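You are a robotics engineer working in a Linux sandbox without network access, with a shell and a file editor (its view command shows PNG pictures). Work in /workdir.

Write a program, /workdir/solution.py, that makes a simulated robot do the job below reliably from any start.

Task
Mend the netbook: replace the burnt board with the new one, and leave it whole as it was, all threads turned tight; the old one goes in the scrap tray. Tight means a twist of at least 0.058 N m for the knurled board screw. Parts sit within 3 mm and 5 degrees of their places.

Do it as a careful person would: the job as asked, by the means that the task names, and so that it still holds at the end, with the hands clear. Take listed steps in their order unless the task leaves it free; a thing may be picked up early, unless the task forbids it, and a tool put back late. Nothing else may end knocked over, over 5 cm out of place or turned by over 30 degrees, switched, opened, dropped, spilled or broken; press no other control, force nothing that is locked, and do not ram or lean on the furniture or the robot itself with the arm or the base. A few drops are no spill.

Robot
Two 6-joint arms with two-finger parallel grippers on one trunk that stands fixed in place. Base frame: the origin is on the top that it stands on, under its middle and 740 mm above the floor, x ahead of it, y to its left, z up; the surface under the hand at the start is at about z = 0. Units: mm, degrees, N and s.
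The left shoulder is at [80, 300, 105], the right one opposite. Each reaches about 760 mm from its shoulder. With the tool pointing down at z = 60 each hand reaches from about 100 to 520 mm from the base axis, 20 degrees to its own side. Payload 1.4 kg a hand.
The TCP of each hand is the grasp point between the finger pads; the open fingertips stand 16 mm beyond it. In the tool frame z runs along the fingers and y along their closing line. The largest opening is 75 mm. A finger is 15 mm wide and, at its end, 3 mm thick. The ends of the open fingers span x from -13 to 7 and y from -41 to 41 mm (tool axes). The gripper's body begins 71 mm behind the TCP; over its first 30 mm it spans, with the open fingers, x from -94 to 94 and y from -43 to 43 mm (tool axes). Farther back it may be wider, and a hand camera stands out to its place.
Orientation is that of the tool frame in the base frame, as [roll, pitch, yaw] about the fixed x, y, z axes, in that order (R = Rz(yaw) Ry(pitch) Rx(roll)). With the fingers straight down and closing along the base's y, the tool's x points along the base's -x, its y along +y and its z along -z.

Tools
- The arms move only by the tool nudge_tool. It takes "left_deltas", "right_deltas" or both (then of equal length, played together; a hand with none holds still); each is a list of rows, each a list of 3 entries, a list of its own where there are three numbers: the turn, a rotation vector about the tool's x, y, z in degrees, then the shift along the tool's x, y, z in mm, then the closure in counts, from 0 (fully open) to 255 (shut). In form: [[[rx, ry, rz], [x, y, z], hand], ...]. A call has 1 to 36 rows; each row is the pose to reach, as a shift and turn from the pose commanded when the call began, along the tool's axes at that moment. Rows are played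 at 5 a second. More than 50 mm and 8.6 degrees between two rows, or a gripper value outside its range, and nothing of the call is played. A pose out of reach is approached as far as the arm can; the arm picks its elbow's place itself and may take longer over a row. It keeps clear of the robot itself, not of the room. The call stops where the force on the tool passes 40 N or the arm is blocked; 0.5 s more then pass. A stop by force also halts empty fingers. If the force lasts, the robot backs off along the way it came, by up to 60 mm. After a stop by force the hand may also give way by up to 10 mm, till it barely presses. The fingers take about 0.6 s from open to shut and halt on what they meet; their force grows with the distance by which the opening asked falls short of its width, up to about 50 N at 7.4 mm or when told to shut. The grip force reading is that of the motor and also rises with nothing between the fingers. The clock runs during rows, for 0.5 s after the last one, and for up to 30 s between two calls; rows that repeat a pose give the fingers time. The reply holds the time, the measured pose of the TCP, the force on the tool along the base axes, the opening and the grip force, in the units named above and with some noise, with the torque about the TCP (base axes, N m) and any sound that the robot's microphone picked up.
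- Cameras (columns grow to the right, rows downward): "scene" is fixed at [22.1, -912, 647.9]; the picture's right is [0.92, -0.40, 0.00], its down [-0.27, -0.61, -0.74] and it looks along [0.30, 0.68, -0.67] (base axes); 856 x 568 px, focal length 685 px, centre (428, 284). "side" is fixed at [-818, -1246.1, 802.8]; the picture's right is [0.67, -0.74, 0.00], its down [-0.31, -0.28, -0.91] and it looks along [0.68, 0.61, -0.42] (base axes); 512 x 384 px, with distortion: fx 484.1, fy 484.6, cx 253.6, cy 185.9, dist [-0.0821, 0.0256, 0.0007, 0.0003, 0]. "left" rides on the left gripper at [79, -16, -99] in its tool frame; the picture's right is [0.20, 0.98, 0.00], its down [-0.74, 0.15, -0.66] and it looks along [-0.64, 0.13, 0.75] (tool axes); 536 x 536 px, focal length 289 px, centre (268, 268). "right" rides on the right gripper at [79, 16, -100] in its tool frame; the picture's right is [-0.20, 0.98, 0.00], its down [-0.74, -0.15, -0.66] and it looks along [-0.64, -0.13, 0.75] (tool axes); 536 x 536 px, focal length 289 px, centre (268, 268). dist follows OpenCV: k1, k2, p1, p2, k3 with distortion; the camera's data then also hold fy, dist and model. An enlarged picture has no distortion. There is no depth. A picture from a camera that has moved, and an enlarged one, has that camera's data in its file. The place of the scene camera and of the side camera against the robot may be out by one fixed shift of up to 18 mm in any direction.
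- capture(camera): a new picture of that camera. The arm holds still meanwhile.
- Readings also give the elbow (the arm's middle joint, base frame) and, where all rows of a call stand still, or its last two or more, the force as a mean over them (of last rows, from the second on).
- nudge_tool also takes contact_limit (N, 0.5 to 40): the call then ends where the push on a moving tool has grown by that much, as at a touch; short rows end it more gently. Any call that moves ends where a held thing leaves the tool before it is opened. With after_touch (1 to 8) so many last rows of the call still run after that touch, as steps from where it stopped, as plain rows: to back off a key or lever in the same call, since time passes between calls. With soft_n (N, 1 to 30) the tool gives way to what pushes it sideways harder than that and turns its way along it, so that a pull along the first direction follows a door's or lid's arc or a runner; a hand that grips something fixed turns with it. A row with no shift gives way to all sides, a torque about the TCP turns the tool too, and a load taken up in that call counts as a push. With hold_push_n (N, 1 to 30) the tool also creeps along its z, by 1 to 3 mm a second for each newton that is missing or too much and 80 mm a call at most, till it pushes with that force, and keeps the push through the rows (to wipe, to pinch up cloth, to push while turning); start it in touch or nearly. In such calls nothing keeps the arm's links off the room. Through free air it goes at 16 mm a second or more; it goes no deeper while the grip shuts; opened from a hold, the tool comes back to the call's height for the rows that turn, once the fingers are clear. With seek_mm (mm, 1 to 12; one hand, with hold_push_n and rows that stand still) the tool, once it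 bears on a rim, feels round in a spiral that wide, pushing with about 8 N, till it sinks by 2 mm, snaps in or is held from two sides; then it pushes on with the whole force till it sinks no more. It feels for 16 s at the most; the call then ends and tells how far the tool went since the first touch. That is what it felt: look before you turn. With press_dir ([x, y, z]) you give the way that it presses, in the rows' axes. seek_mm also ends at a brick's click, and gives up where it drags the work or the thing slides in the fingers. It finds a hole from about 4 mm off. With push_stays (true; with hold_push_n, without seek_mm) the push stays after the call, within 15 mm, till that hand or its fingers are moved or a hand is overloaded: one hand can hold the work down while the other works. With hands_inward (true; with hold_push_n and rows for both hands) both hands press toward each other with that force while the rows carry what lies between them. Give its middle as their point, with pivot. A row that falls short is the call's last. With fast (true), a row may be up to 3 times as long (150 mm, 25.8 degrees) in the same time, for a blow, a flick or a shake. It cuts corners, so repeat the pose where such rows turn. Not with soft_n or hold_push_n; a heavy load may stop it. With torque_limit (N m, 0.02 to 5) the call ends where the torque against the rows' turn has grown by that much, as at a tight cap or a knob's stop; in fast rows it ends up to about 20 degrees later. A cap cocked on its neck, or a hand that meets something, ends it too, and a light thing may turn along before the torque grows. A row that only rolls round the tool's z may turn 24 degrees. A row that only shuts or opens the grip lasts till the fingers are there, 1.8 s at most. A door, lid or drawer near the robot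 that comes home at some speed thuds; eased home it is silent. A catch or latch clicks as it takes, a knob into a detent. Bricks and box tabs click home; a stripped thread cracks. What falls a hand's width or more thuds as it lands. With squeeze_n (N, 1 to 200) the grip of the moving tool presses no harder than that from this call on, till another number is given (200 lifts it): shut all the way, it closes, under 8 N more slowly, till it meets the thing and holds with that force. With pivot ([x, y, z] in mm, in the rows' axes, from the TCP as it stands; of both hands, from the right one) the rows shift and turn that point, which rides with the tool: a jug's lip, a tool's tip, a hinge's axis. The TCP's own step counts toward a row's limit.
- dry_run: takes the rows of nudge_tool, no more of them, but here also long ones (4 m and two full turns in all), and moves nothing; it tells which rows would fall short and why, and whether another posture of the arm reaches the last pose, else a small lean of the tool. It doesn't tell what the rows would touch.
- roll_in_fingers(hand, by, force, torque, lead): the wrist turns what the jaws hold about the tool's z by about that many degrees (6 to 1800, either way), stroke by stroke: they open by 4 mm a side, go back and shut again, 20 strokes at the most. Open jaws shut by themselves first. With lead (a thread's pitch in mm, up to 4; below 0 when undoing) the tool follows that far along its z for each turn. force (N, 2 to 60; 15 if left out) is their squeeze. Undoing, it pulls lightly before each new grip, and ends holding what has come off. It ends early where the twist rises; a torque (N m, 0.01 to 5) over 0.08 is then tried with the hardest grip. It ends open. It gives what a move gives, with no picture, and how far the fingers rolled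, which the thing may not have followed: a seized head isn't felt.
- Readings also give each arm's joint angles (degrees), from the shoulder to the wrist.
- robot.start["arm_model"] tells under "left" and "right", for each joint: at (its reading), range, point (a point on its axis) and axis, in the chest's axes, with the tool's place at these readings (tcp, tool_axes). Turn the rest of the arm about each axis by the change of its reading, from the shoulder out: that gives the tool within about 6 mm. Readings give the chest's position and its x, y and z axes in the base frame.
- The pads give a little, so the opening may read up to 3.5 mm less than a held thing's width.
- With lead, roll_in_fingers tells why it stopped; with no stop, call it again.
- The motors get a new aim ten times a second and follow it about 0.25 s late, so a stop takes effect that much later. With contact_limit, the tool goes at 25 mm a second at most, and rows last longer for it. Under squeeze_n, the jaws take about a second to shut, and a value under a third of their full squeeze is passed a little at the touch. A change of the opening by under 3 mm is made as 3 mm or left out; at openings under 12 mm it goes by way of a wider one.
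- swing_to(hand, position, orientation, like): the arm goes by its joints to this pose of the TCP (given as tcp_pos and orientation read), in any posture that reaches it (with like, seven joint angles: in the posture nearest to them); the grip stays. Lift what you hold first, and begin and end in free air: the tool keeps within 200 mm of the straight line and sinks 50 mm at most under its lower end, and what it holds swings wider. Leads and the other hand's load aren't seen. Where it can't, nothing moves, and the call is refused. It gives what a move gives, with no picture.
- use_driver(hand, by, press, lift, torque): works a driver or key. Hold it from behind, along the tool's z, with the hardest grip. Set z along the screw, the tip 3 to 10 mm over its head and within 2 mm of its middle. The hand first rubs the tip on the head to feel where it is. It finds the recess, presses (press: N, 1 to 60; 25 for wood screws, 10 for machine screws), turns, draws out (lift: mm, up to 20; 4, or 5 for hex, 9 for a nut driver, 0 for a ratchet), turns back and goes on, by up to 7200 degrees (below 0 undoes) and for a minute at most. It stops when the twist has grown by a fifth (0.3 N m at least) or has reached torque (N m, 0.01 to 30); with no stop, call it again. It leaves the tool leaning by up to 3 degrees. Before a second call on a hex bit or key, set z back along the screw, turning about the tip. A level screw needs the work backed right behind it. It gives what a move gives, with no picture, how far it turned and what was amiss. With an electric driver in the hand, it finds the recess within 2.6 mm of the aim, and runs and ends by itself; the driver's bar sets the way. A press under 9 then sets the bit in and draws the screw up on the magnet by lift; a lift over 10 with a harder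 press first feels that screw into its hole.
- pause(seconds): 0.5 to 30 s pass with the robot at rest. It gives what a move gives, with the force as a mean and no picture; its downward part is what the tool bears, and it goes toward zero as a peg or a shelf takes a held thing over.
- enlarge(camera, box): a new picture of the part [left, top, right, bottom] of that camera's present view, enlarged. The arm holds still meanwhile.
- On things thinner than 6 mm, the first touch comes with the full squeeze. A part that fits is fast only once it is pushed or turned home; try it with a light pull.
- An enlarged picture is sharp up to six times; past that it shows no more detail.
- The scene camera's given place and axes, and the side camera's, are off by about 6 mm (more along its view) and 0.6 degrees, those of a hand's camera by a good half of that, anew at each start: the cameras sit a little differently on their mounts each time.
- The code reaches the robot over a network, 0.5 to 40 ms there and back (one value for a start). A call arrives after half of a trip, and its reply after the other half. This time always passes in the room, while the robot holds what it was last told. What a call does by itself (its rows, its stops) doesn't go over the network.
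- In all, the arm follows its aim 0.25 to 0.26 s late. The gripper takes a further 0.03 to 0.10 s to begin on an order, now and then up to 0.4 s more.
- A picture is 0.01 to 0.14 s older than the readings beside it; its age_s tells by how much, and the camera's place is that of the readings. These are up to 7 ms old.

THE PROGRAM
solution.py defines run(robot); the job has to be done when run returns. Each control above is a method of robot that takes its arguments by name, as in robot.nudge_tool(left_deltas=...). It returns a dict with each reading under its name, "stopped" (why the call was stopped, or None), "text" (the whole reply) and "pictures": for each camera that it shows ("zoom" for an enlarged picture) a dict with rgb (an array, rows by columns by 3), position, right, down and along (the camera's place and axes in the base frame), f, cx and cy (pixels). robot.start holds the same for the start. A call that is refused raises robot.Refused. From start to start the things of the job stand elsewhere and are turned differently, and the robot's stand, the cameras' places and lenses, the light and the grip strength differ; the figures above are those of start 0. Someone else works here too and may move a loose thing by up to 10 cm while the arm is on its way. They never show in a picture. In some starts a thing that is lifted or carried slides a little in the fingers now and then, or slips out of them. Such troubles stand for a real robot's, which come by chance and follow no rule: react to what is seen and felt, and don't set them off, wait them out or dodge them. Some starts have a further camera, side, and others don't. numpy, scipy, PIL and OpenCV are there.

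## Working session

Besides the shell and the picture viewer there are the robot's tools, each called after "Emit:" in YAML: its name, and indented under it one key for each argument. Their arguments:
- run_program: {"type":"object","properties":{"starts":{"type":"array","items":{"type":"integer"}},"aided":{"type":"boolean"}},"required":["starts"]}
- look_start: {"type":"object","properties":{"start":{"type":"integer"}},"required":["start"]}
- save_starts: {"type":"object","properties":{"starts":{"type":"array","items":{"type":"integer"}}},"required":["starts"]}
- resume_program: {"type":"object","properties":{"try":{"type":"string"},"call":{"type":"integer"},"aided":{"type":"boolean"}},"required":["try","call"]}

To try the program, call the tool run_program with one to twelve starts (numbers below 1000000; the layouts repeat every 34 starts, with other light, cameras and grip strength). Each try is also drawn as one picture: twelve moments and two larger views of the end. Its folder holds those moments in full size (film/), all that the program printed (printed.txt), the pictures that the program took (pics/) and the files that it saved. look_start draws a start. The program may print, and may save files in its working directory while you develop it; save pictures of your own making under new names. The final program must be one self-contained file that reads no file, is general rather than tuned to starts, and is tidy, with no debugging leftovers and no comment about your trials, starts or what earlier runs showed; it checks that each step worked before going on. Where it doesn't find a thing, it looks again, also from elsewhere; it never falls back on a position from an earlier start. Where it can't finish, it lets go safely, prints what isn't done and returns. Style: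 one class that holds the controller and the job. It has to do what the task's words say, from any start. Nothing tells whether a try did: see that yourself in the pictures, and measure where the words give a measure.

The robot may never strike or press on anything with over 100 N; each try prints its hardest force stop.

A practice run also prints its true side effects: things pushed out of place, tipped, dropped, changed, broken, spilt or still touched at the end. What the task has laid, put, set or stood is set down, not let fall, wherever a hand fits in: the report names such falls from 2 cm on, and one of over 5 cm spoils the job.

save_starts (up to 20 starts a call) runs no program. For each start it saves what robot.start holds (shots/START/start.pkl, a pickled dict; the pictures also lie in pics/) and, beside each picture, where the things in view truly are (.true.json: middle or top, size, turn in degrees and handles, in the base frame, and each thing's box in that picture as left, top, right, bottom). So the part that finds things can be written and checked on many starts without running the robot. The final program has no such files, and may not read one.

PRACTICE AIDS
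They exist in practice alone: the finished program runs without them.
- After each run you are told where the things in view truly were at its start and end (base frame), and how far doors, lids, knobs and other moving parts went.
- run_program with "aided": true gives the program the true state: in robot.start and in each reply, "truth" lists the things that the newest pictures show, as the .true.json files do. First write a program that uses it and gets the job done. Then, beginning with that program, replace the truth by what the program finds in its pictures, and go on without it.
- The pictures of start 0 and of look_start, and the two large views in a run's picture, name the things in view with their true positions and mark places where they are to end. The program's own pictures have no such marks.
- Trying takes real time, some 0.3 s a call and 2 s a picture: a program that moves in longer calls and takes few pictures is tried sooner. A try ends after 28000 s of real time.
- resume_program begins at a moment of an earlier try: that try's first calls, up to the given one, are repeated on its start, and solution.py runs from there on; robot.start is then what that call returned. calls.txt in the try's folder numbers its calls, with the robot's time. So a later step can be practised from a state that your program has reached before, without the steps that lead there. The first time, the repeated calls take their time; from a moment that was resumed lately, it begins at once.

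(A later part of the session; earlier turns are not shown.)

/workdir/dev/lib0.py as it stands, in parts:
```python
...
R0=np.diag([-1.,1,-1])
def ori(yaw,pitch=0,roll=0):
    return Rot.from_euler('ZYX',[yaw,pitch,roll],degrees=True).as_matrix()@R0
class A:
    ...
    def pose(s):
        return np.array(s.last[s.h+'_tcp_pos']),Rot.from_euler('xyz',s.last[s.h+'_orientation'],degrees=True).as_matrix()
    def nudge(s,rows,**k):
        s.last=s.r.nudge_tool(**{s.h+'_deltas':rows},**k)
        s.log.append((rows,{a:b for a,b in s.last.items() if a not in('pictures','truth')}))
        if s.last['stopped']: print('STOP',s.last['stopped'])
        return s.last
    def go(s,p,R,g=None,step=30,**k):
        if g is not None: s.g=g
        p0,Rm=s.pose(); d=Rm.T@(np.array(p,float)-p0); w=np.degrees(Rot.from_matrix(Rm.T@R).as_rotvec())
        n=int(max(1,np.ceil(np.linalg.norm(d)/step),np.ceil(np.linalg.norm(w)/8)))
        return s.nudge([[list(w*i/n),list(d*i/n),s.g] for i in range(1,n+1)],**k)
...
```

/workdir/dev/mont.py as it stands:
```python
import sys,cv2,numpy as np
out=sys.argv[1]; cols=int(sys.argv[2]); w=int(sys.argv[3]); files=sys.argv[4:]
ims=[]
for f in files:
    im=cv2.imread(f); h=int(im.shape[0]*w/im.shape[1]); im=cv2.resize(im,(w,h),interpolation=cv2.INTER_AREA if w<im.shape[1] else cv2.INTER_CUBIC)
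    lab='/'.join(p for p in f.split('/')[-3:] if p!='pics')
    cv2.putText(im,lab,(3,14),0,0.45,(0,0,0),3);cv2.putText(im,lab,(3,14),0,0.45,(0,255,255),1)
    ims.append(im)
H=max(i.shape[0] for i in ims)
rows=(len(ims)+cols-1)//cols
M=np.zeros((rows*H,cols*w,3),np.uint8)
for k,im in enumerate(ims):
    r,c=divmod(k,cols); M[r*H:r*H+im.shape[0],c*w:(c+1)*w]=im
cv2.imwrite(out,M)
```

View /workdir/view/m1.jpg

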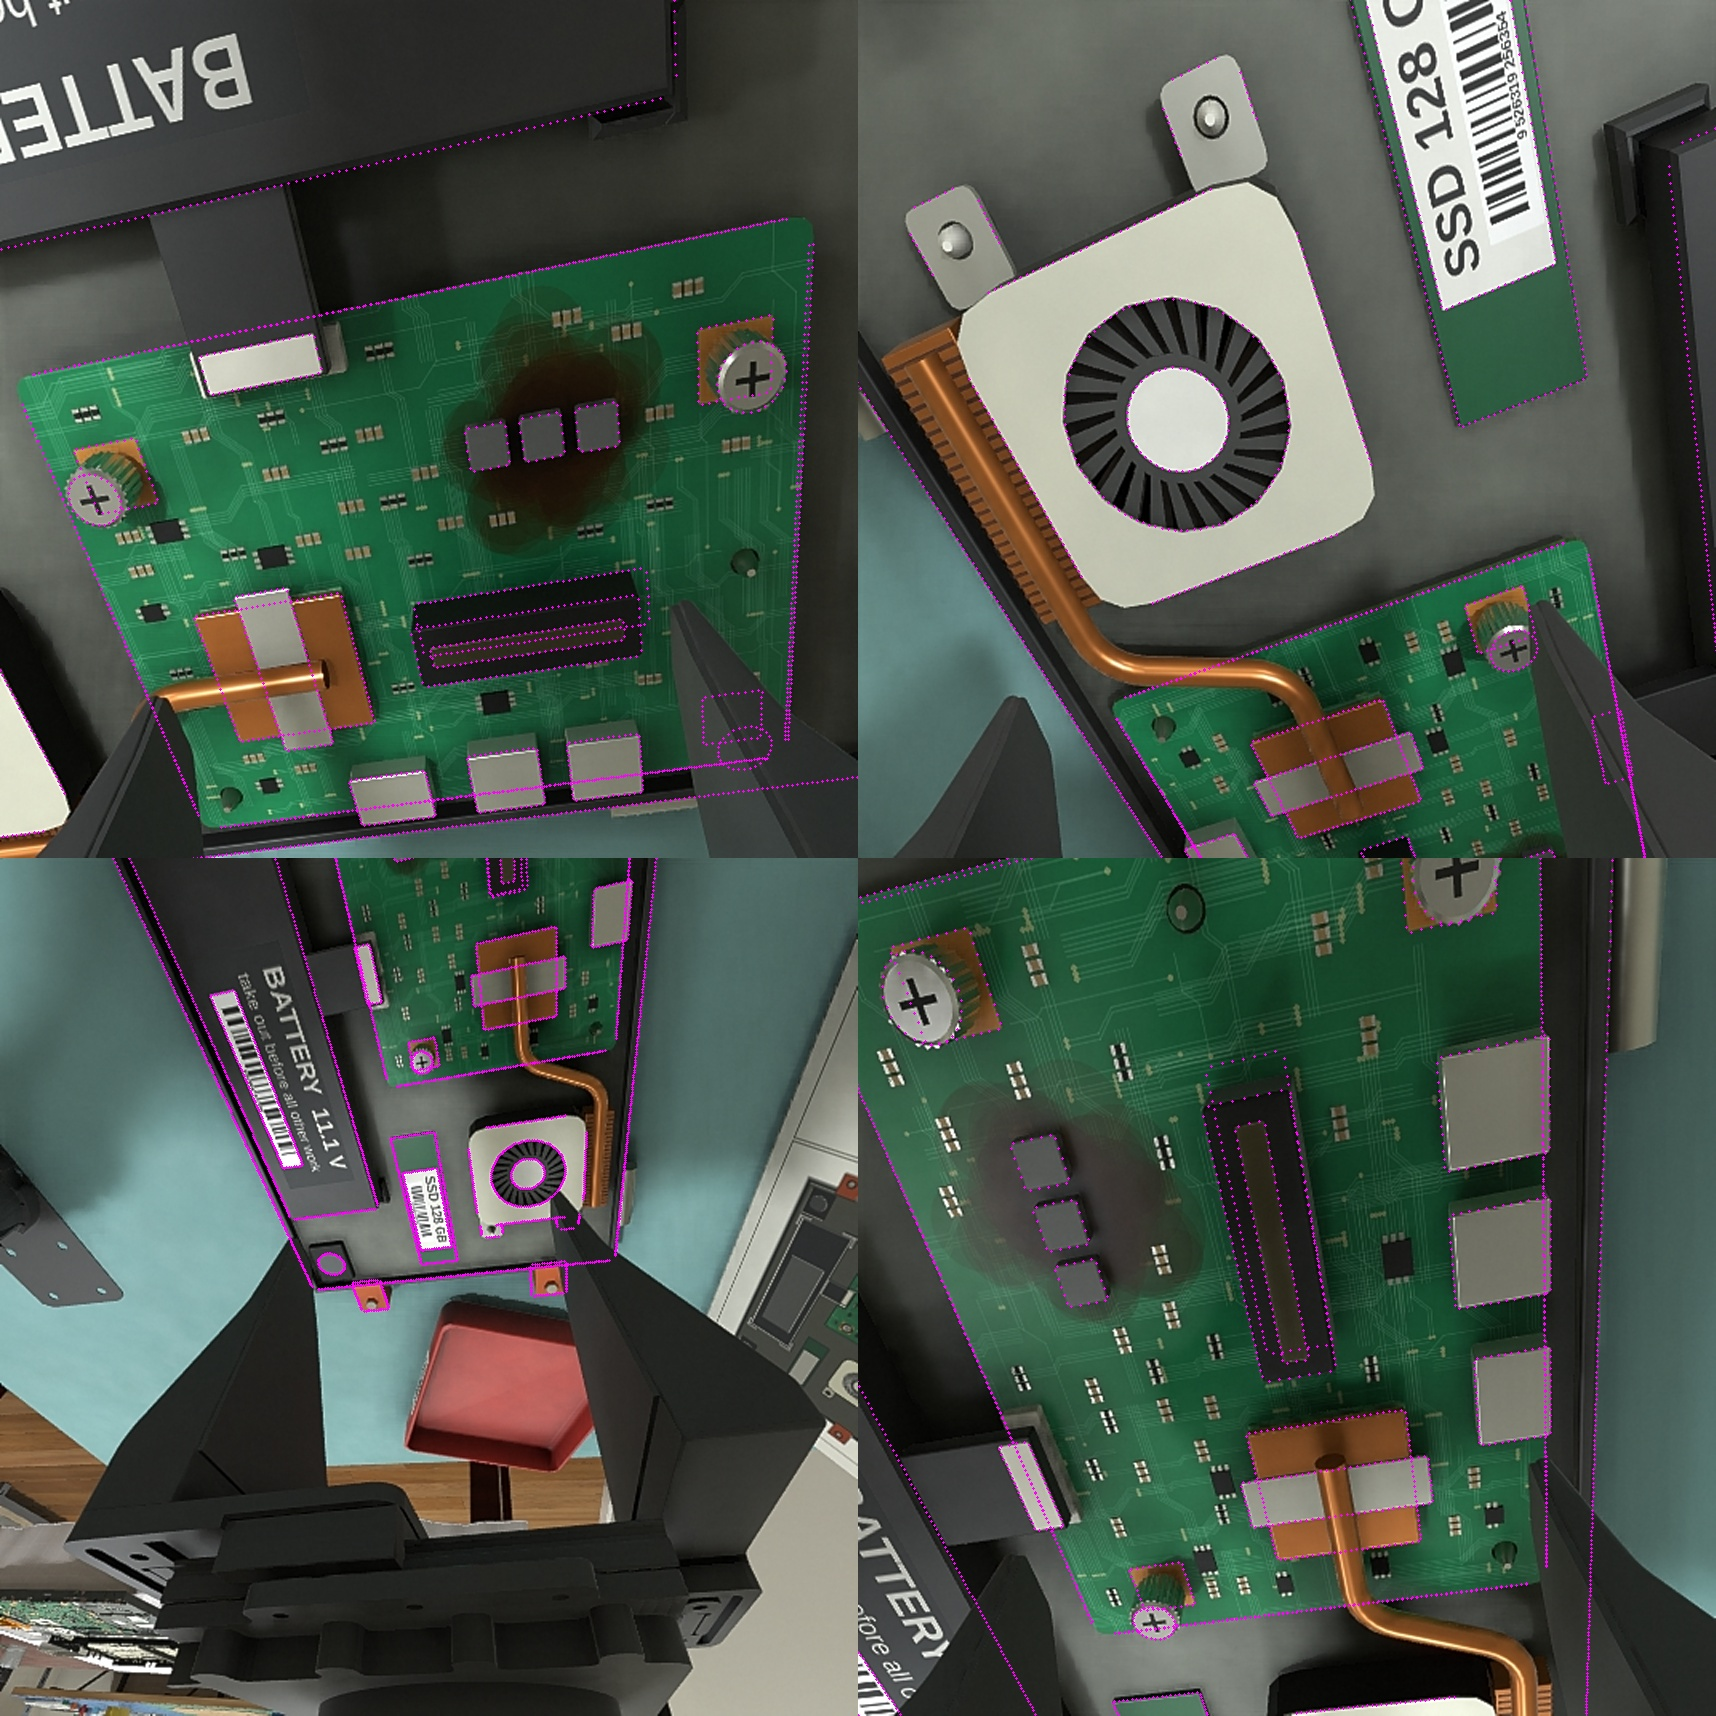

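```bash
cd /workdir && cat > dev/arm1.py <<'E'
import numpy as np, pickle
from scipy.spatial.transform import Rotation as Rot
from scipy.optimize import least_squares
np.set_printoptions(precision=2,suppress=True,linewidth=200)
C,R,cs=pickle.load(open('dev/r1.pkl','rb')); shots,log=pickle.load(open('runs/004_start0/data1.pkl','rb'))
st=pickle.load(open('shots/0/start.pkl','rb')); m=st['arm_model']['right']; C=C+[331,-267.5,0]
J=[0,1,3,4,5,6]
def fk(q,m=m):
    T=np.eye(4)
    for j,a in zip(J,q):
        ax=np.array(m['axis'][j]); ax/=np.linalg.norm(ax); r=Rot.from_rotvec(ax*np.radians(a-m['at'][j])).as_matrix(); p=np.array(m['point'][j])+[0,0,105]
        S=np.eye(4); S[:3,:3]=r; S[:3,3]=p-r@p; T=T@S
    S=np.eye(4); S[:3,:3]=Rot.from_matrix(np.array(m['tool_axes']).T).as_matrix(); S[:3,3]=np.array(m['tcp'])+[0,0,105]
    return T@S
def mk(p,R): T=np.eye(4);T[:3,:3]=R;T[:3,3]=p;return T
def dif(A,B): return np.r_[A[:3,3]-B[:3,3],np.degrees(Rot.from_matrix(A[:3,:3]@B[:3,:3].T).as_rotvec())]
Q=[];TT=[];TC=[]
for i in range(18):
    p=shots[2*i]; T=mk(*p['pose']); Tc=mk(p['position'],Rot.from_matrix(np.stack([p['right'],p['down'],p['along']],1)).as_matrix())
    q=np.array(p['q'])[J]; Q.append(least_squares(lambda q:dif(fk(q),T),q).x); TT.append(T); TC.append(np.linalg.inv(T)@Tc)
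M=np.mean(TC,0); M[:3,:3]=Rot.from_matrix(M[:3,:3]).as_matrix(); print(np.round(M,4).tolist(), np.std(TC,0)[:3,3])
for i in range(18):
    Tt=mk(C[i],R[i])@np.linalg.inv(M); qt=least_squares(lambda q:dif(fk(q),Tt),Q[i]).x
    print(np.round(Q[i]),dif(Tt,TT[i]),qt-Q[i],shots[2*i]['force'])
def res(x):
    return np.concatenate([dif(fk(Q[i]+x[:6])@mk(x[6:9],Rot.from_rotvec(np.radians(x[9:12])).as_matrix()),mk(C[i]+x[12:15],R[i])@np.linalg.inv(M))*[1,1,1,3,3,3] for i in range(18)]+[x*[.01,.01,.01,.01,.01,.01,.05,.05,.05,.5,.5,.5,.1,.1,.1]])
s=least_squares(res,np.zeros(15)); print(s.x); print(s.fun[:108].reshape(-1,6)/[1,1,1,3,3,3])
E
python3 dev/arm1.py
```

```text
[[-0.2038, -0.7385, -0.6427, 78.9769], [0.979, -0.1538, -0.1337, 16.3248], [-0.0001, -0.6565, 0.7543, -99.3625], [0.0, 0.0, 0.0, 1.0]] [0.23 0.18 0.09]
[ 8. 12. 90. 78. 90.  7.] [ 2.56 -2.22  0.49 -1.07  3.12  0.94] [ 0.02  3.54 -3.9   3.58  0.68 -0.89] [-4.2, -2.0, -2.4]
[ 7. 15. 82. 87. 90.  7.] [ 4.34 -1.68  1.33 -1.14  2.88  1.06] [ 0.17  3.83 -4.55  3.72  0.84 -0.82] [4.7, 0.0, 1.9]
[ 7. 15. 82. 87. 89.  7.] [ 4.08 -1.31  1.26 -1.15  2.88  1.15] [ 0.26  3.79 -4.47  3.69  0.85 -0.82] [-0.3, -0.2, 0.1]
[13. 21. 93. 68. 90. 13.] [ 4.15 -4.    1.1  -1.56  3.    0.98] [-0.25  3.79 -4.9   4.39  0.89 -1.19] [-0.6, -0.8, 1.5]
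[-1. 23. 90. 67. 90. -1.] [ 3.01  0.39  0.8  -0.56  3.3   0.93] [ 0.44  3.82 -5.04  4.51  0.61 -0.47] [-7.0, 0.8, -1.0]
[  8.   7. 110.  63.  90.   8.] [ 2.68 -2.35  0.72 -1.14  3.31  1.09] [ 0.02  3.66 -3.71  3.49  0.68 -1.05] [5.0, 1.3, 1.4]
[ -6.   6. 111.  63.  90.  14.] [ 2.71  0.18  0.52 -0.08  3.13  1.06] [ 0.48  3.46 -3.48  3.13  0.42 -0.57] [-4.9, -0.1, -1.0]
[ 24.  14. 102.  64.  90.  -5.] [ 4.28 -5.16  0.84 -2.26  2.64  0.93] [-0.49  3.42 -3.89  3.79  1.01 -1.4 ] [-1.9, -0.9, -0.9]
[ 24.   8.  95.  77.  90. -65.] [ 1.11 -3.03 -0.19 -2.51  2.71  1.1 ] [ 0.11  2.99 -2.91  3.42  1.2  -0.95] [-0.3, 0.4, -1.7]
[ 28.  15. 100.  65.  90. -63.] [ 1.75 -5.95  0.42 -2.76  2.43  0.88] [-0.32  2.76 -3.11  3.76  1.36 -1.16] [-3.7, -2.8, -0.6]
[ 13.  -3. 120.  63.  90. -67.] [ 0.66 -2.1   0.16 -1.73  3.21  0.92] [ 0.22  3.21 -2.64  2.94  1.   -0.67] [3.9, 1.1, 1.0]
[  9.  12. 104.  64.  90. -71.] [ 0.56  0.75  0.01 -1.43  3.05  1.09] [ 0.65  2.92 -3.24  3.55  0.94 -0.43] [-6.1, 0.4, -1.3]
[ 13.  10.  93.  77.  90. -33.] [ 2.65 -2.16  0.61 -1.63  3.07  0.95] [ 0.1   3.49 -3.71  3.58  0.92 -0.82] [3.1, 0.0, -1.1]
[ -8.   3. 100.  77.  90.  82.] [ 0.24 -0.85 -1.89  0.02  3.15  1.17] [ 0.14  3.11 -2.81  2.81  0.46 -1.02] [5.0, -0.6, 2.1]
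[  4.  10. 106.  64.  90.  94.] [-0.16 -4.22 -2.19 -0.95  3.15  1.04] [-0.36  3.01 -3.21  3.39  0.79 -1.38] [-0.6, 0.7, 0.3]
[-17.  -3. 121.  62.  90.  74.] [ 0.12  0.85 -1.79  0.59  3.23  0.93] [ 0.48  3.26 -2.53  2.54  0.36 -0.44] [3.7, -0.3, 0.1]
[-13.  13. 102.  64.  90.  77.] [ 0.47 -0.72 -1.6   0.32  3.12  0.9 ] [ 0.12  3.15 -3.49  3.46  0.39 -0.77] [-5.5, 0.6, -1.8]
[ 2.  9. 94. 77. 90. 48.] [ 2.65 -3.13 -0.92 -0.75  3.2   0.89] [-0.15  3.65 -3.76  3.34  0.66 -1.02] [1.8, 0.6, -0.7]
[  0.26  -0.43   0.91   2.63   0.85  -0.71  -2.84   1.06  -2.36  -0.1    0.24  -0.01 -15.06  -0.44   2.47]
[[ 0.88  0.09  0.23 -0.07  0.1   0.06]
 [-0.39 -0.38  0.09  0.05  0.35 -0.03]
 [-0.12 -0.74  0.18  0.07  0.34 -0.12]
 [-0.63  0.45 -0.03  0.14  0.08  0.02]
 [-0.15 -0.19  0.3  -0.14  0.06  0.06]
 [ 0.25 -0.19 -0.15 -0.04 -0.11 -0.09]
 [-0.21  0.15 -0.06 -0.25  0.25 -0.06]
 [-0.38  0.09  0.02  0.17  0.1   0.05]
 [ 0.62 -0.82  0.21  0.22 -0.12 -0.1 ]
 [-0.06  1.28 -0.16  0.33  0.04  0.11]
 [-0.07  0.69 -0.56  0.02 -0.22  0.09]
 [-0.29 -0.79 -0.24 -0.1   0.04 -0.1 ]
 [ 0.    0.49  0.13  0.01  0.01  0.05]
 [ 0.29 -0.62 -0.1  -0.16 -0.04 -0.17]
 [ 0.3  -0.23 -0.17  0.15 -0.19 -0.05]
 [ 0.13 -0.13 -0.05 -0.26 -0.11  0.07]
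 [-0.19  0.71 -0.02 -0.21  0.    0.09]
 [-0.11  0.15  0.41  0.03 -0.03  0.1 ]]
```

```bash
cd /workdir && python3 dev/mont.py view/m1.jpg 8 250 shots/{0..39}/pics/000_right.png
```

```text
(no output)
```

View /workdir/view/m1.jpg

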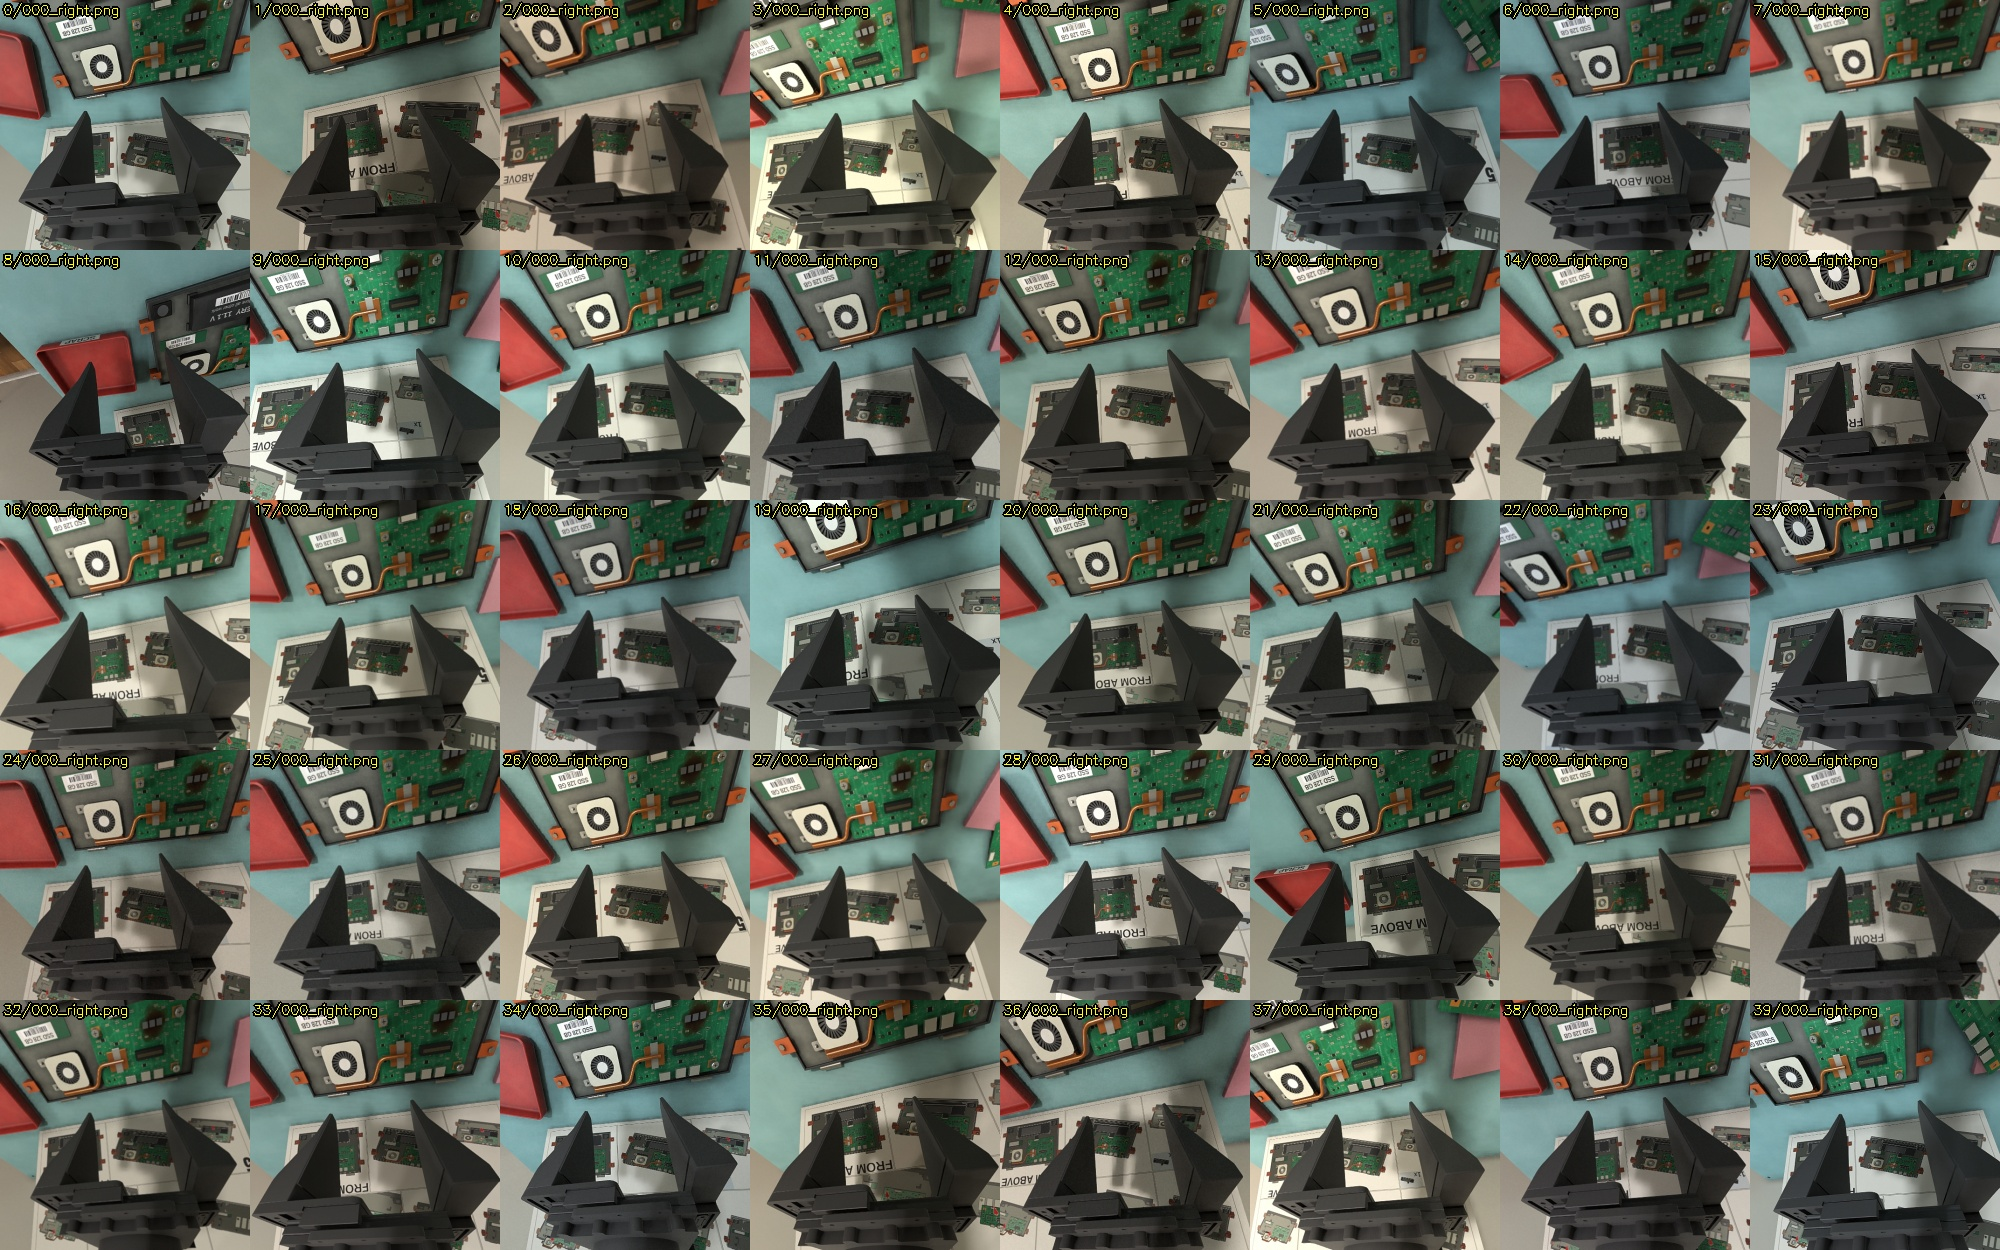

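```bash
cd /workdir && cat > dev/fing.py <<'E'
import numpy as np, pickle, cv2
from scipy.spatial.transform import Rotation as Rot
from scipy.optimize import least_squares
np.set_printoptions(precision=2,suppress=True,linewidth=200)
shots,log=pickle.load(open('runs/004_start0/data1.pkl','rb'))
def mk(p,R): T=np.eye(4);T[:3,:3]=R;T[:3,3]=p;return T
Ms=[]
sts=[pickle.load(open(f'shots/{s}/start.pkl','rb')) for s in range(40)]
for d in sts:
    p=d['pictures']['right']; T=mk(d['right_tcp_pos'],Rot.from_euler('xyz',d['right_orientation'],degrees=True).as_matrix())
    Ms.append(np.linalg.inv(T)@mk(p['position'],np.stack([p['right'],p['down'],p['along']],1)))
M0=np.mean(Ms,0); M0[:3,:3]=Rot.from_matrix(M0[:3,:3]).as_matrix(); print(M0[:3,3],np.std(Ms,0)[:3,3])
def mount(x): return mk(M0[:3,3]+x[:3],Rot.from_rotvec(np.radians(x[3:6])).as_matrix()@M0[:3,:3])
def pr(p,M,X): P=(X-M[:3,3])@M[:3,:3]; return P[:,:2]/P[:,2:]*p['f']+[p['cx'],p['cy']]
F=shots[36:46]; print([p['width'] for p in F])
x0=np.array([-3.2,0.9,-2.7,-.1,.24,0])
def place(V,sg,w): return V*[1,sg,1]+[0,sg*w/2,0]
cl={'tip':[(1,-1,72,188),(1,1,424,124),(9,-1,211,162),(9,1,270,151)],'knee':[(1,-1,10,272),(1,1,490,198),(9,-1,174,245),(9,1,306,226)],'base':[(9,-1,62,404),(9,1,468,412),(7,1,1588-1072,408)],
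 'back':[(1,-1,95,225),(1,1,416,160),(9,-1,228,198),(7,-1,1275-1072,205)],'padtop':[(5,-1,600-536,460),(7,-1,1198-1072,452),(9,-1,168,446),(5,1,952-536,417),(7,1,1417-1072,425)]}
for k,o in cl.items():
    s=least_squares(lambda v:np.concatenate([pr(F[i],mount(x0),place(v[None],sg,F[i]['width']))[0]-[u,w] for i,sg,u,w in o]),[0,0,0.]); print(k,s.x,s.fun)
E
python3 dev/fing.py; python3 -c "
import cv2,numpy as np
a=cv2.imread('runs/004_start0/pics/132_zoom.png'); b=cv2.imread('runs/004_start0/pics/131_right.png')
g=lambda i:(255*(i/255)**.6).astype('u1')
cv2.imwrite('view/m1.jpg',np.hstack([cv2.resize(g(a[170:320,0:125]),None,fx=4,fy=4,interpolation=2),cv2.resize(g(a[110:260,390:515]),None,fx=4,fy=4,interpolation=2),cv2.resize(g(b[190:490,20:520]),None,fx=2,fy=2,interpolation=2)]))"
```

```text
[ 79.01  16.43 -99.31] [0.2  0.22 0.2 ]
[74.9, 74.9, 57.0, 57.0, 39.9, 39.9, 22.0, 22.0, 10.1, 10.1]
tip [ 5.46  1.69 13.92] [-0.6  -0.84 -1.56  0.34 -0.78  0.32  0.59  0.51]
knee [  5.71   7.49 -13.76] [ 1.12  1.12 -0.83 -2.18 -1.86  2.09 -0.8  -0.43]
base [-13.25  30.15 -40.57] [  3.62  39.46   2.57 -17.56  -7.77 -18.12]
back [-4.75  0.16 13.94] [-0.66 -4.04  0.69  6.02 -0.34  0.24 -0.42 -2.49]
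padtop [  5.17   4.01 -55.72] [ 0.15 -1.23 -0.27 -0.48 -0.37  0.6  -0.71  0.47  0.53  0.67]
```

View /workdir/view/m1.jpg

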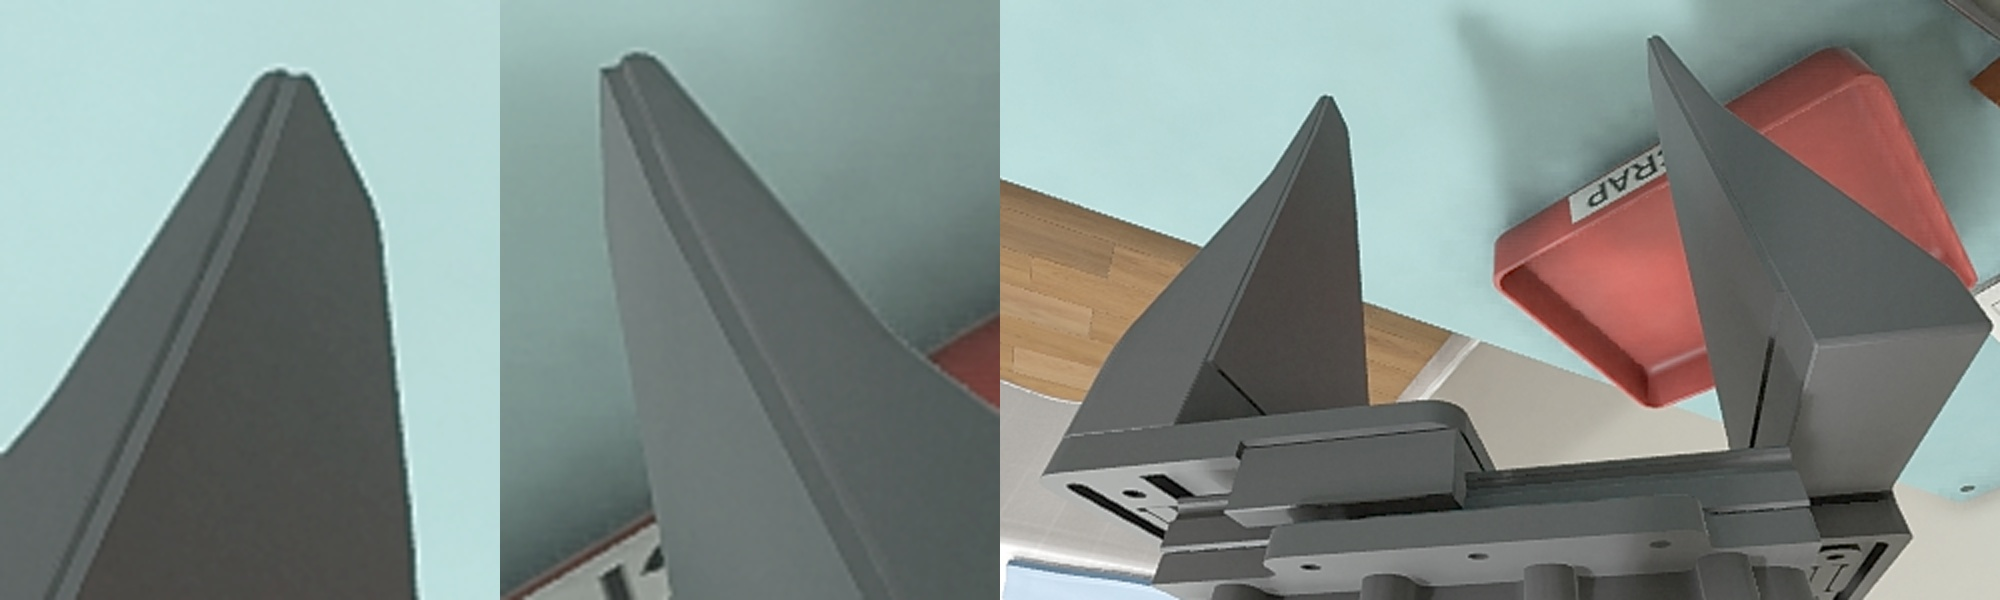

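```bash
cd /workdir && cat >> dev/fing.py <<'E'
V0=np.array([(6,25.5,-52),(5.7,7.5,-13.8),(5.5,2.7,13.4),(5.5,1.6,14),(5,0,13.3),(-4.75,0.1,13.9),(-18,0.3,3),(-40,1.5,-30)])
NS=[12,14,2,2,6,8,8]
def samp(V):
    P=[];T=[]
    for a,b,n in zip(V[:-1],V[1:],NS):
        t=(np.arange(n)+.5)/n; P+=list(a+t[:,None]*(b-a)); T+=[(b-a)/np.linalg.norm(b-a)]*n
    return np.array(P),np.array(T)
def uvn(p,M,V):
    P,T=samp(V); U=[];N=[]
    for sg in (-1,1):
        u=pr(p,M,place(P,sg,p['width'])); t=pr(p,M,place(P+.1*T,sg,p['width']))-u; t/=np.linalg.norm(t,axis=1)[:,None]
        U.append(u);N.append(np.c_[t[:,1],-t[:,0]]*-sg)
    return np.vstack(U),np.vstack(N)
def meas(p,M,V,L):
    u,n=uvn(p,M,V); s=np.arange(-L,L+.1,.5); G=(u[:,None]+n[:,None]*s[None,:,None]-.5).astype('f4')
    if 'g' not in p: p['g']=cv2.GaussianBlur(p['rgb'].astype('f4'),(0,0),.7).mean(2)
    v=cv2.remap(p['g'],G[...,0],G[...,1],1); g=v[:,4:]-v[:,:-4]; j=np.clip((g*(1-.3*(s[2:-2]/L)**2)).argmax(1),1,g.shape[1]-2); i=np.arange(len(j)); a,b,c=g[i,j-1],g[i,j],g[i,j+1]
    off=s[j+2]+.5*np.clip(.5*(a-c)/np.minimum(a-2*b+c,-1e-6),-1,1); ok=b>12
    if p['width']<70: ok[-sum(NS[4:]):]=False
    return ok,u+n*off[:,None],n
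# hand-set inner back edge from clicks
for k,o in ((6,[(1,-1,103,300)]),(7,[(1,-1,114,470)]),(0,[(9,-1,75,385)])):
    i,sg,u,w=o[0]; keep=1 if k else 0
    V0[k]=least_squares(lambda v:np.r_[pr(F[i],mount(x0),place(v[None],sg,F[i]['width']))[0]-[u,w],10*(v[keep]-V0[k][keep])],V0[k]).x
V=V0.copy(); x=x0.copy()
for L in (14,8,4,3):
    ms=[meas(p,mount(x),V,L) for p in F]
    def res(z): return np.concatenate([np.sum((uvn(p,mount(z[:6]),z[6:].reshape(-1,3))[0]-m[1])*m[2],1)[m[0]] for p,m in zip(F,ms)]+[(z[:6]-x0)*[1,.1,1,1,5,1],(z[6:]-V0.ravel())*.1])
    s=least_squares(res,np.r_[x,V.ravel()],loss='cauchy',f_scale=L/10); x=s.x[:6]; V=s.x[6:].reshape(-1,3)
print(x,V,np.median(abs(s.fun)))
XS=[]
for d in sts:
    p=dict(d['pictures']['right'],width=74.9); p['g']=cv2.GaussianBlur(p['rgb'].astype('f4'),(0,0),.7).mean(2); lg=cv2.GaussianBlur(np.log(p['g']+10),(0,0),1.5)
    best=None
    for t in np.stack(np.meshgrid(*[np.arange(-9,9.1,1.5)]*3),-1).reshape(-1,3):
        P,T=samp(V) if best is None else (P,T)
        M=mk(M0[:3,3]+t,M0[:3,:3]); u=pr(p,M,np.vstack([place(P,-1,74.9),place(P,1,74.9)]))
        if best is None: n=uvn(p,M0,V)[1]
        a=(u+3*n).astype(int).clip(0,535);b=(u-3*n).astype(int).clip(0,535); sc=np.clip(lg[a[:,1],a[:,0]]-lg[b[:,1],b[:,0]],-.5,.5).mean()
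        if best is None or sc>best[0]: best=(sc,t)
    z=np.r_[best[1],0,0,0]
    for L in (7,4,3):
        m=meas(p,mount(z),V,L); s=least_squares(lambda z:np.r_[np.sum((uvn(p,mount(z),V)[0]-m[1])*m[2],1)[m[0]],z[3:]*.5],z,loss='cauchy',f_scale=L/10); z=s.x
    XS.append(z); print(z,m[0].sum(),round(np.median(abs(s.fun)),2))
print(np.mean(XS,0),np.std(XS,0))
pickle.dump((V,XS),open('dev/fing.pkl','wb'))
E
time python3 dev/fing.py | tail -50
```

```text
padtop [  5.17   4.01 -55.72] [ 0.15 -1.23 -0.27 -0.48 -0.37  0.6  -0.71  0.47  0.53  0.67]
[-3.21  0.8  -2.67 -0.17  0.24 -0.  ] [[  6.01  19.77 -43.67]
 [  5.8    7.63 -14.04]
 [  5.7    2.92  12.96]
 [  6.42   1.65  12.65]
 [  5.32  -0.04  13.06]
 [ -5.11  -0.    13.26]
 [-17.62   0.03  -0.34]
 [-43.33   1.81 -28.07]] 0.10431716996764737
[-3.32  0.87 -2.56 -0.17  0.27  0.05] 93 0.06
[ 0.18 -2.76  0.31  0.17  0.46  0.3 ] 70 0.17
[ 2.55  2.85 -5.4  -0.19  0.11 -0.14] 85 0.13
[-2.47 -0.49  0.6  -0.12  0.37 -0.17] 98 0.09
[-2.17  1.93 -2.25 -0.22  0.37  0.03] 99 0.06
[-3.41  2.29 -3.43 -0.02 -0.05 -0.12] 97 0.07
[ 3.05  3.36 -5.16 -0.42  0.6   0.14] 90 0.13
[ 0.08 -3.31 -6.47 -0.4   0.18  0.12] 86 0.09
[-0.76 -3.62 -2.91 -0.37  0.05  0.23] 88 0.08
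[-4.65 -2.72  3.72  0.13  0.3  -0.01] 97 0.07
[ 0.35 -1.93 -1.12 -0.08  0.16 -0.17] 91 0.08
[-5.35 -0.21  1.87 -0.11  0.32 -0.32] 101 0.07
[-2.98 -3.36  2.92  0.12  0.39  0.29] 97 0.06
[-2.01 -0.36  1.   -0.45  0.12 -0.21] 92 0.1
[-3.44 -0.01  1.09 -0.65  0.35  0.12] 98 0.1
[ 0.63 -0.72 -4.54 -0.18 -0.01 -0.15] 82 0.09
[-10.09   0.04   8.25  -0.13   0.4    0.27] 97 0.07
[ 6.73  1.91 -5.83  0.04  0.63  0.49] 100 0.15
[-1.15 -0.03 -6.33  0.    0.33  0.02] 93 0.09
[-6.13 -2.63  0.93  0.01 -0.11 -0.19] 83 0.09
[-1.34  1.06  0.29  0.21  0.23 -0.29] 94 0.06
[-4.04 -0.7   1.18  0.04  0.28 -0.29] 94 0.06
[-0.53  0.11  0.24  0.12  0.19  0.02] 82 0.09
[-5.79 -0.32 -1.99  0.76  0.35  0.16] 86 0.09
[ 2.64  2.31 -2.22  0.2   0.4  -0.65] 92 0.1
[-0.35 -3.3   3.43 -0.05  0.07  0.14] 96 0.09
[ 1.88  0.22 -2.57 -0.17  0.26 -0.11] 99 0.08
[ 5.61 -1.12 -3.46 -0.28 -0.04 -0.07] 94 0.08
[-2.74 -0.61 -1.49 -0.23 -0.08 -0.33] 99 0.06
[-2.11 -0.8   2.37  0.03  0.02 -0.07] 73 0.08
[-0.22  1.34 -6.07 -0.41  0.32 -0.04] 95 0.08
[ 0.37 -3.39  2.23 -0.24  0.57  0.25] 93 0.09
[ 1.87 -0.79 -5.66 -0.03  0.27  0.06] 91 0.1
[-5.68  2.27  6.08  0.04  0.22 -0.49] 90 0.09
[-2.31  1.83 -4.09  0.11  0.33  0.23] 93 0.05
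[-4.88 -0.75 -0.33 -0.05  0.26  0.  ] 68 0.12
[ 2.05 -0.08  1.17  0.1   0.09 -0.32] 86 0.09
[ 1.86  1.47 -2.39 -0.25  0.13 -0.3 ] 95 0.07
[-3.6  -1.47 -2.69  0.01  0.63 -0.22] 99 0.06
[-1.97 -4.94  2.53 -0.03  0.4  -0.15] 98 0.06
[-1.34 -0.41 -0.97 -0.08  0.25 -0.05] [3.3  2.   3.47 0.24 0.19 0.23]
real	0m7.039s
user	0m8.197s
sys	0m0.251s
```

```bash
cd /workdir && sed -i '/print(np.round(Q\[i\])/d; /^s=least/d' dev/arm1.py && cat > dev/arm2.py <<'E'
exec(open('dev/arm1.py').read())
Q=np.array(Q); D=np.sign(np.diff(np.vstack([np.array(m['at'])[J],Q]),axis=0))
Fm=np.array([shots[2*i]['force']+shots[2*i]['moment'] for i in range(18)])
tau=[]
for i in range(18):
    Jc=np.array([dif(fk(Q[i]+e*.01),fk(Q[i]))*100 for e in np.eye(6)])*np.r_[[57.3e-3]*3,1,1,1]; tau.append(Jc@Fm[i])
tau=np.array(tau)
def grav(q):
    a=np.radians(q[1]); b=np.radians(q[1]+q[2]-13.8); c=np.radians(q[1]+q[2]+q[3])
    g4=1.0*np.sin(c); g3=g4+5*np.sin(b); return np.array([0,g3+8*np.sin(a),g3,g4,0,0])
for name,use in (('plain',[0,0,0,0]),('flex',[1,0,0,0]),('dir',[0,1,0,0]),('tau',[0,0,1,0]),('flex+dir',[1,1,0,0]),('flex+tau',[1,0,1,0]),('scale+dir',[0,1,0,1]),('all',[1,1,1,1])):
    def res(x):
        e=x[15:].reshape(4,6)*np.array(use)[:,None]
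        return np.concatenate([dif(fk(Q[i]+x[:6]+e[0]*grav(Q[i])+e[1]*D[i]+e[2]*tau[i]+e[3]*(Q[i]-Q[0])/100)@mk(x[6:9],Rot.from_rotvec(np.radians(x[9:12])).as_matrix()),mk(C[i]+x[12:15],R[i])@np.linalg.inv(M))*[1,1,1,3,3,3] for i in range(18)]+[x*([.01,.01,.01,.01,.01,.01,.05,.05,.05,.5,.5,.5,.03,.03,.03]+[.3]*24)])
    s=least_squares(res,np.zeros(39),loss='soft_l1',f_scale=.2); print(name,s.x[:15],*s.x[15:].reshape(4,6)[np.array(use)>0],'\n   rms',(s.fun[:108].reshape(-1,6)/[1,1,1,3,3,3]).std(0))
E
python3 dev/arm2.py
```

```text
[[-0.2038, -0.7385, -0.6427, 78.9769], [0.979, -0.1538, -0.1337, 16.3248], [-0.0001, -0.6565, 0.7543, -99.3625], [0.0, 0.0, 0.0, 1.0]] [0.23 0.18 0.09]
plain [  0.33  -0.43   0.96   2.61   0.83  -0.63  -2.93   0.86  -2.38  -0.07   0.22  -0.01 -15.21  -0.21   2.34] 
   rms [0.36 0.57 0.23 0.17 0.15 0.09]
flex [  0.33  -0.24  -0.98   2.62   0.84  -0.62  -2.89   0.87   2.1   -0.08   0.22  -0.01 -15.13  -0.26  -2.1 ] [ 0.   -0.02  0.38  1.89  0.    0.  ] 
   rms [0.33 0.57 0.21 0.17 0.12 0.09]
dir [  0.29  -0.18   0.51   2.8    0.84  -0.67  -2.7    0.91  -4.71  -0.1    0.21  -0.01 -13.92  -0.26   5.32] [-0.06 -0.04 -0.01 -0.05 -0.04 -0.03] 
   rms [0.35 0.51 0.15 0.17 0.13 0.08]
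tau [  0.3   -0.39   0.99   2.54   0.87  -0.66  -2.9    1.    -2.85  -0.1    0.21  -0.01 -15.03  -0.29   2.45] [ 0.04  0.02 -0.01 -0.03  0.47 -0.21] 
   rms [0.38 0.47 0.2  0.18 0.14 0.08]
flex+dir [  0.27   0.14  -1.05   2.89   0.83  -0.69  -2.58   0.94   1.04  -0.09   0.23  -0.01 -13.64  -0.32  -0.15] [-0.   -0.03  0.27  2.88  0.    0.  ] [-0.06 -0.03  0.01 -0.04 -0.05 -0.03] 
   rms [0.33 0.49 0.17 0.16 0.1  0.08]
flex+tau [  0.31  -0.29  -0.58   2.58   0.87  -0.65  -2.86   1.     1.68  -0.11   0.22  -0.01 -15.1   -0.33  -1.95] [-0.   -0.01  0.3   2.49  0.    0.  ] [ 0.02  0.01 -0.   -0.04  0.48 -0.2 ] 
   rms [0.34 0.46 0.18 0.18 0.1  0.08]
scale+dir [  0.33  -0.16  -0.04   3.23   0.83  -0.63  -2.6    0.85  -3.16  -0.09   0.22  -0.01 -13.73  -0.06   5.97] [-0.06 -0.05 -0.01 -0.04 -0.05 -0.03] [ 0.07  0.17  0.2  -0.8  -0.1  -0.05] 
   rms [0.34 0.52 0.17 0.16 0.12 0.08]
all [  0.32  -0.19  -3.16   3.02   0.84  -0.65  -2.66   0.98   1.1   -0.1    0.24  -0.01 -14.19  -0.18   0.86] [ 0.   -0.    0.68  1.17 -0.    0.  ] [-0.05 -0.02  0.   -0.02 -0.05 -0.05] [ 0.14 -0.02  0.01 -0.04  0.28 -0.21] [ 0.1  -0.02  0.18 -0.91 -0.06 -0.02] 
   rms [0.3  0.44 0.15 0.17 0.09 0.07]
```

```bash
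mkdir -p /workdir/src && cd /workdir && cat > dev/fing2.py <<'E'
import numpy as np,pickle
from scipy.spatial.transform import Rotation as Rot
V,XS=pickle.load(open('dev/fing.pkl','rb')); m=np.mean(XS,0); c=np.array([79.01,16.43,-99.31])
print(np.round((V-c-m[:3])@Rot.from_rotvec(np.radians(m[3:])).as_matrix()+c+[0,m[1],0],2).tolist())
m[[1,3,5]]=0
print(np.round((V-c-m[:3])@Rot.from_rotvec(np.radians(m[3:])).as_matrix()+c,2).tolist())
E
python3 dev/fing2.py
cat dev/lib0.py > solution.py; cat >> solution.py <<'E'
def run(robot):
    np.set_printoptions(precision=2,suppress=True,linewidth=200)
    a=A(robot); t=time.time(); rng=np.random.default_rng(0)
    a.go([340,-200,70],ori(0)); Z=[0,0,0]
    P=[]
    for i in range(8): P.append(robot.pause(seconds=0.5)['right_tcp_pos'])
    print('pause',(np.array(P)-[340,-200,70]).T)
    P=[]
    for i in range(8): P.append(a.nudge([[Z,Z,0]])['right_tcp_pos'])
    print('still',(np.array(P)-[340,-200,70]).T)
    for name,n,extra,kw in (('1row',1,0,{}),('4rows',4,0,{}),('1+4still',1,4,{}),('limit',2,0,dict(contact_limit=15)),('soft',2,0,dict(soft_n=5))):
        cur=np.zeros(3);E=[];t=time.time();c=a.last['clock']
        for i in range(12):
            tg=rng.uniform(-2,2,3)*(i<11); d=tg-cur; cur=tg
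            a.nudge([[Z,list(d*min(1,k/n)),0] for k in range(1,n+extra+1)],**kw); E.append(a.pose()[0]-[340,-200,70]-R0@cur)
        print(name,'mean',np.mean(E,0),'sd',np.std(E,0),'t',round(time.time()-t,1),round(a.last['clock']-c,1))
    for n in (1,3,10):
        E=[]
        for i in range(10):
            p=a.pose()[0]; a.nudge([[Z,[0,0,(-1)**i*5*k/n],0] for k in range(1,n+1)]); E.append(np.r_[a.pose()[0]-p,a.last['right_contact_force'][2]])
        print('down/up',n,np.array(E).T)
E
```

```text
[[7.1, 19.64, -43.01], [6.76, 7.45, -13.4], [6.55, 2.71, 13.59], [7.28, 1.43, 13.28], [6.17, -0.26, 13.69], [-4.25, -0.23, 13.84], [-16.71, -0.19, 0.18], [-42.29, 1.61, -27.66]]
[[7.1, 19.77, -43.02], [6.76, 7.63, -13.39], [6.54, 2.92, 13.61], [7.27, 1.65, 13.3], [6.16, -0.04, 13.71], [-4.27, -0.0, 13.87], [-16.72, 0.03, 0.2], [-42.3, 1.81, -27.64]]
```

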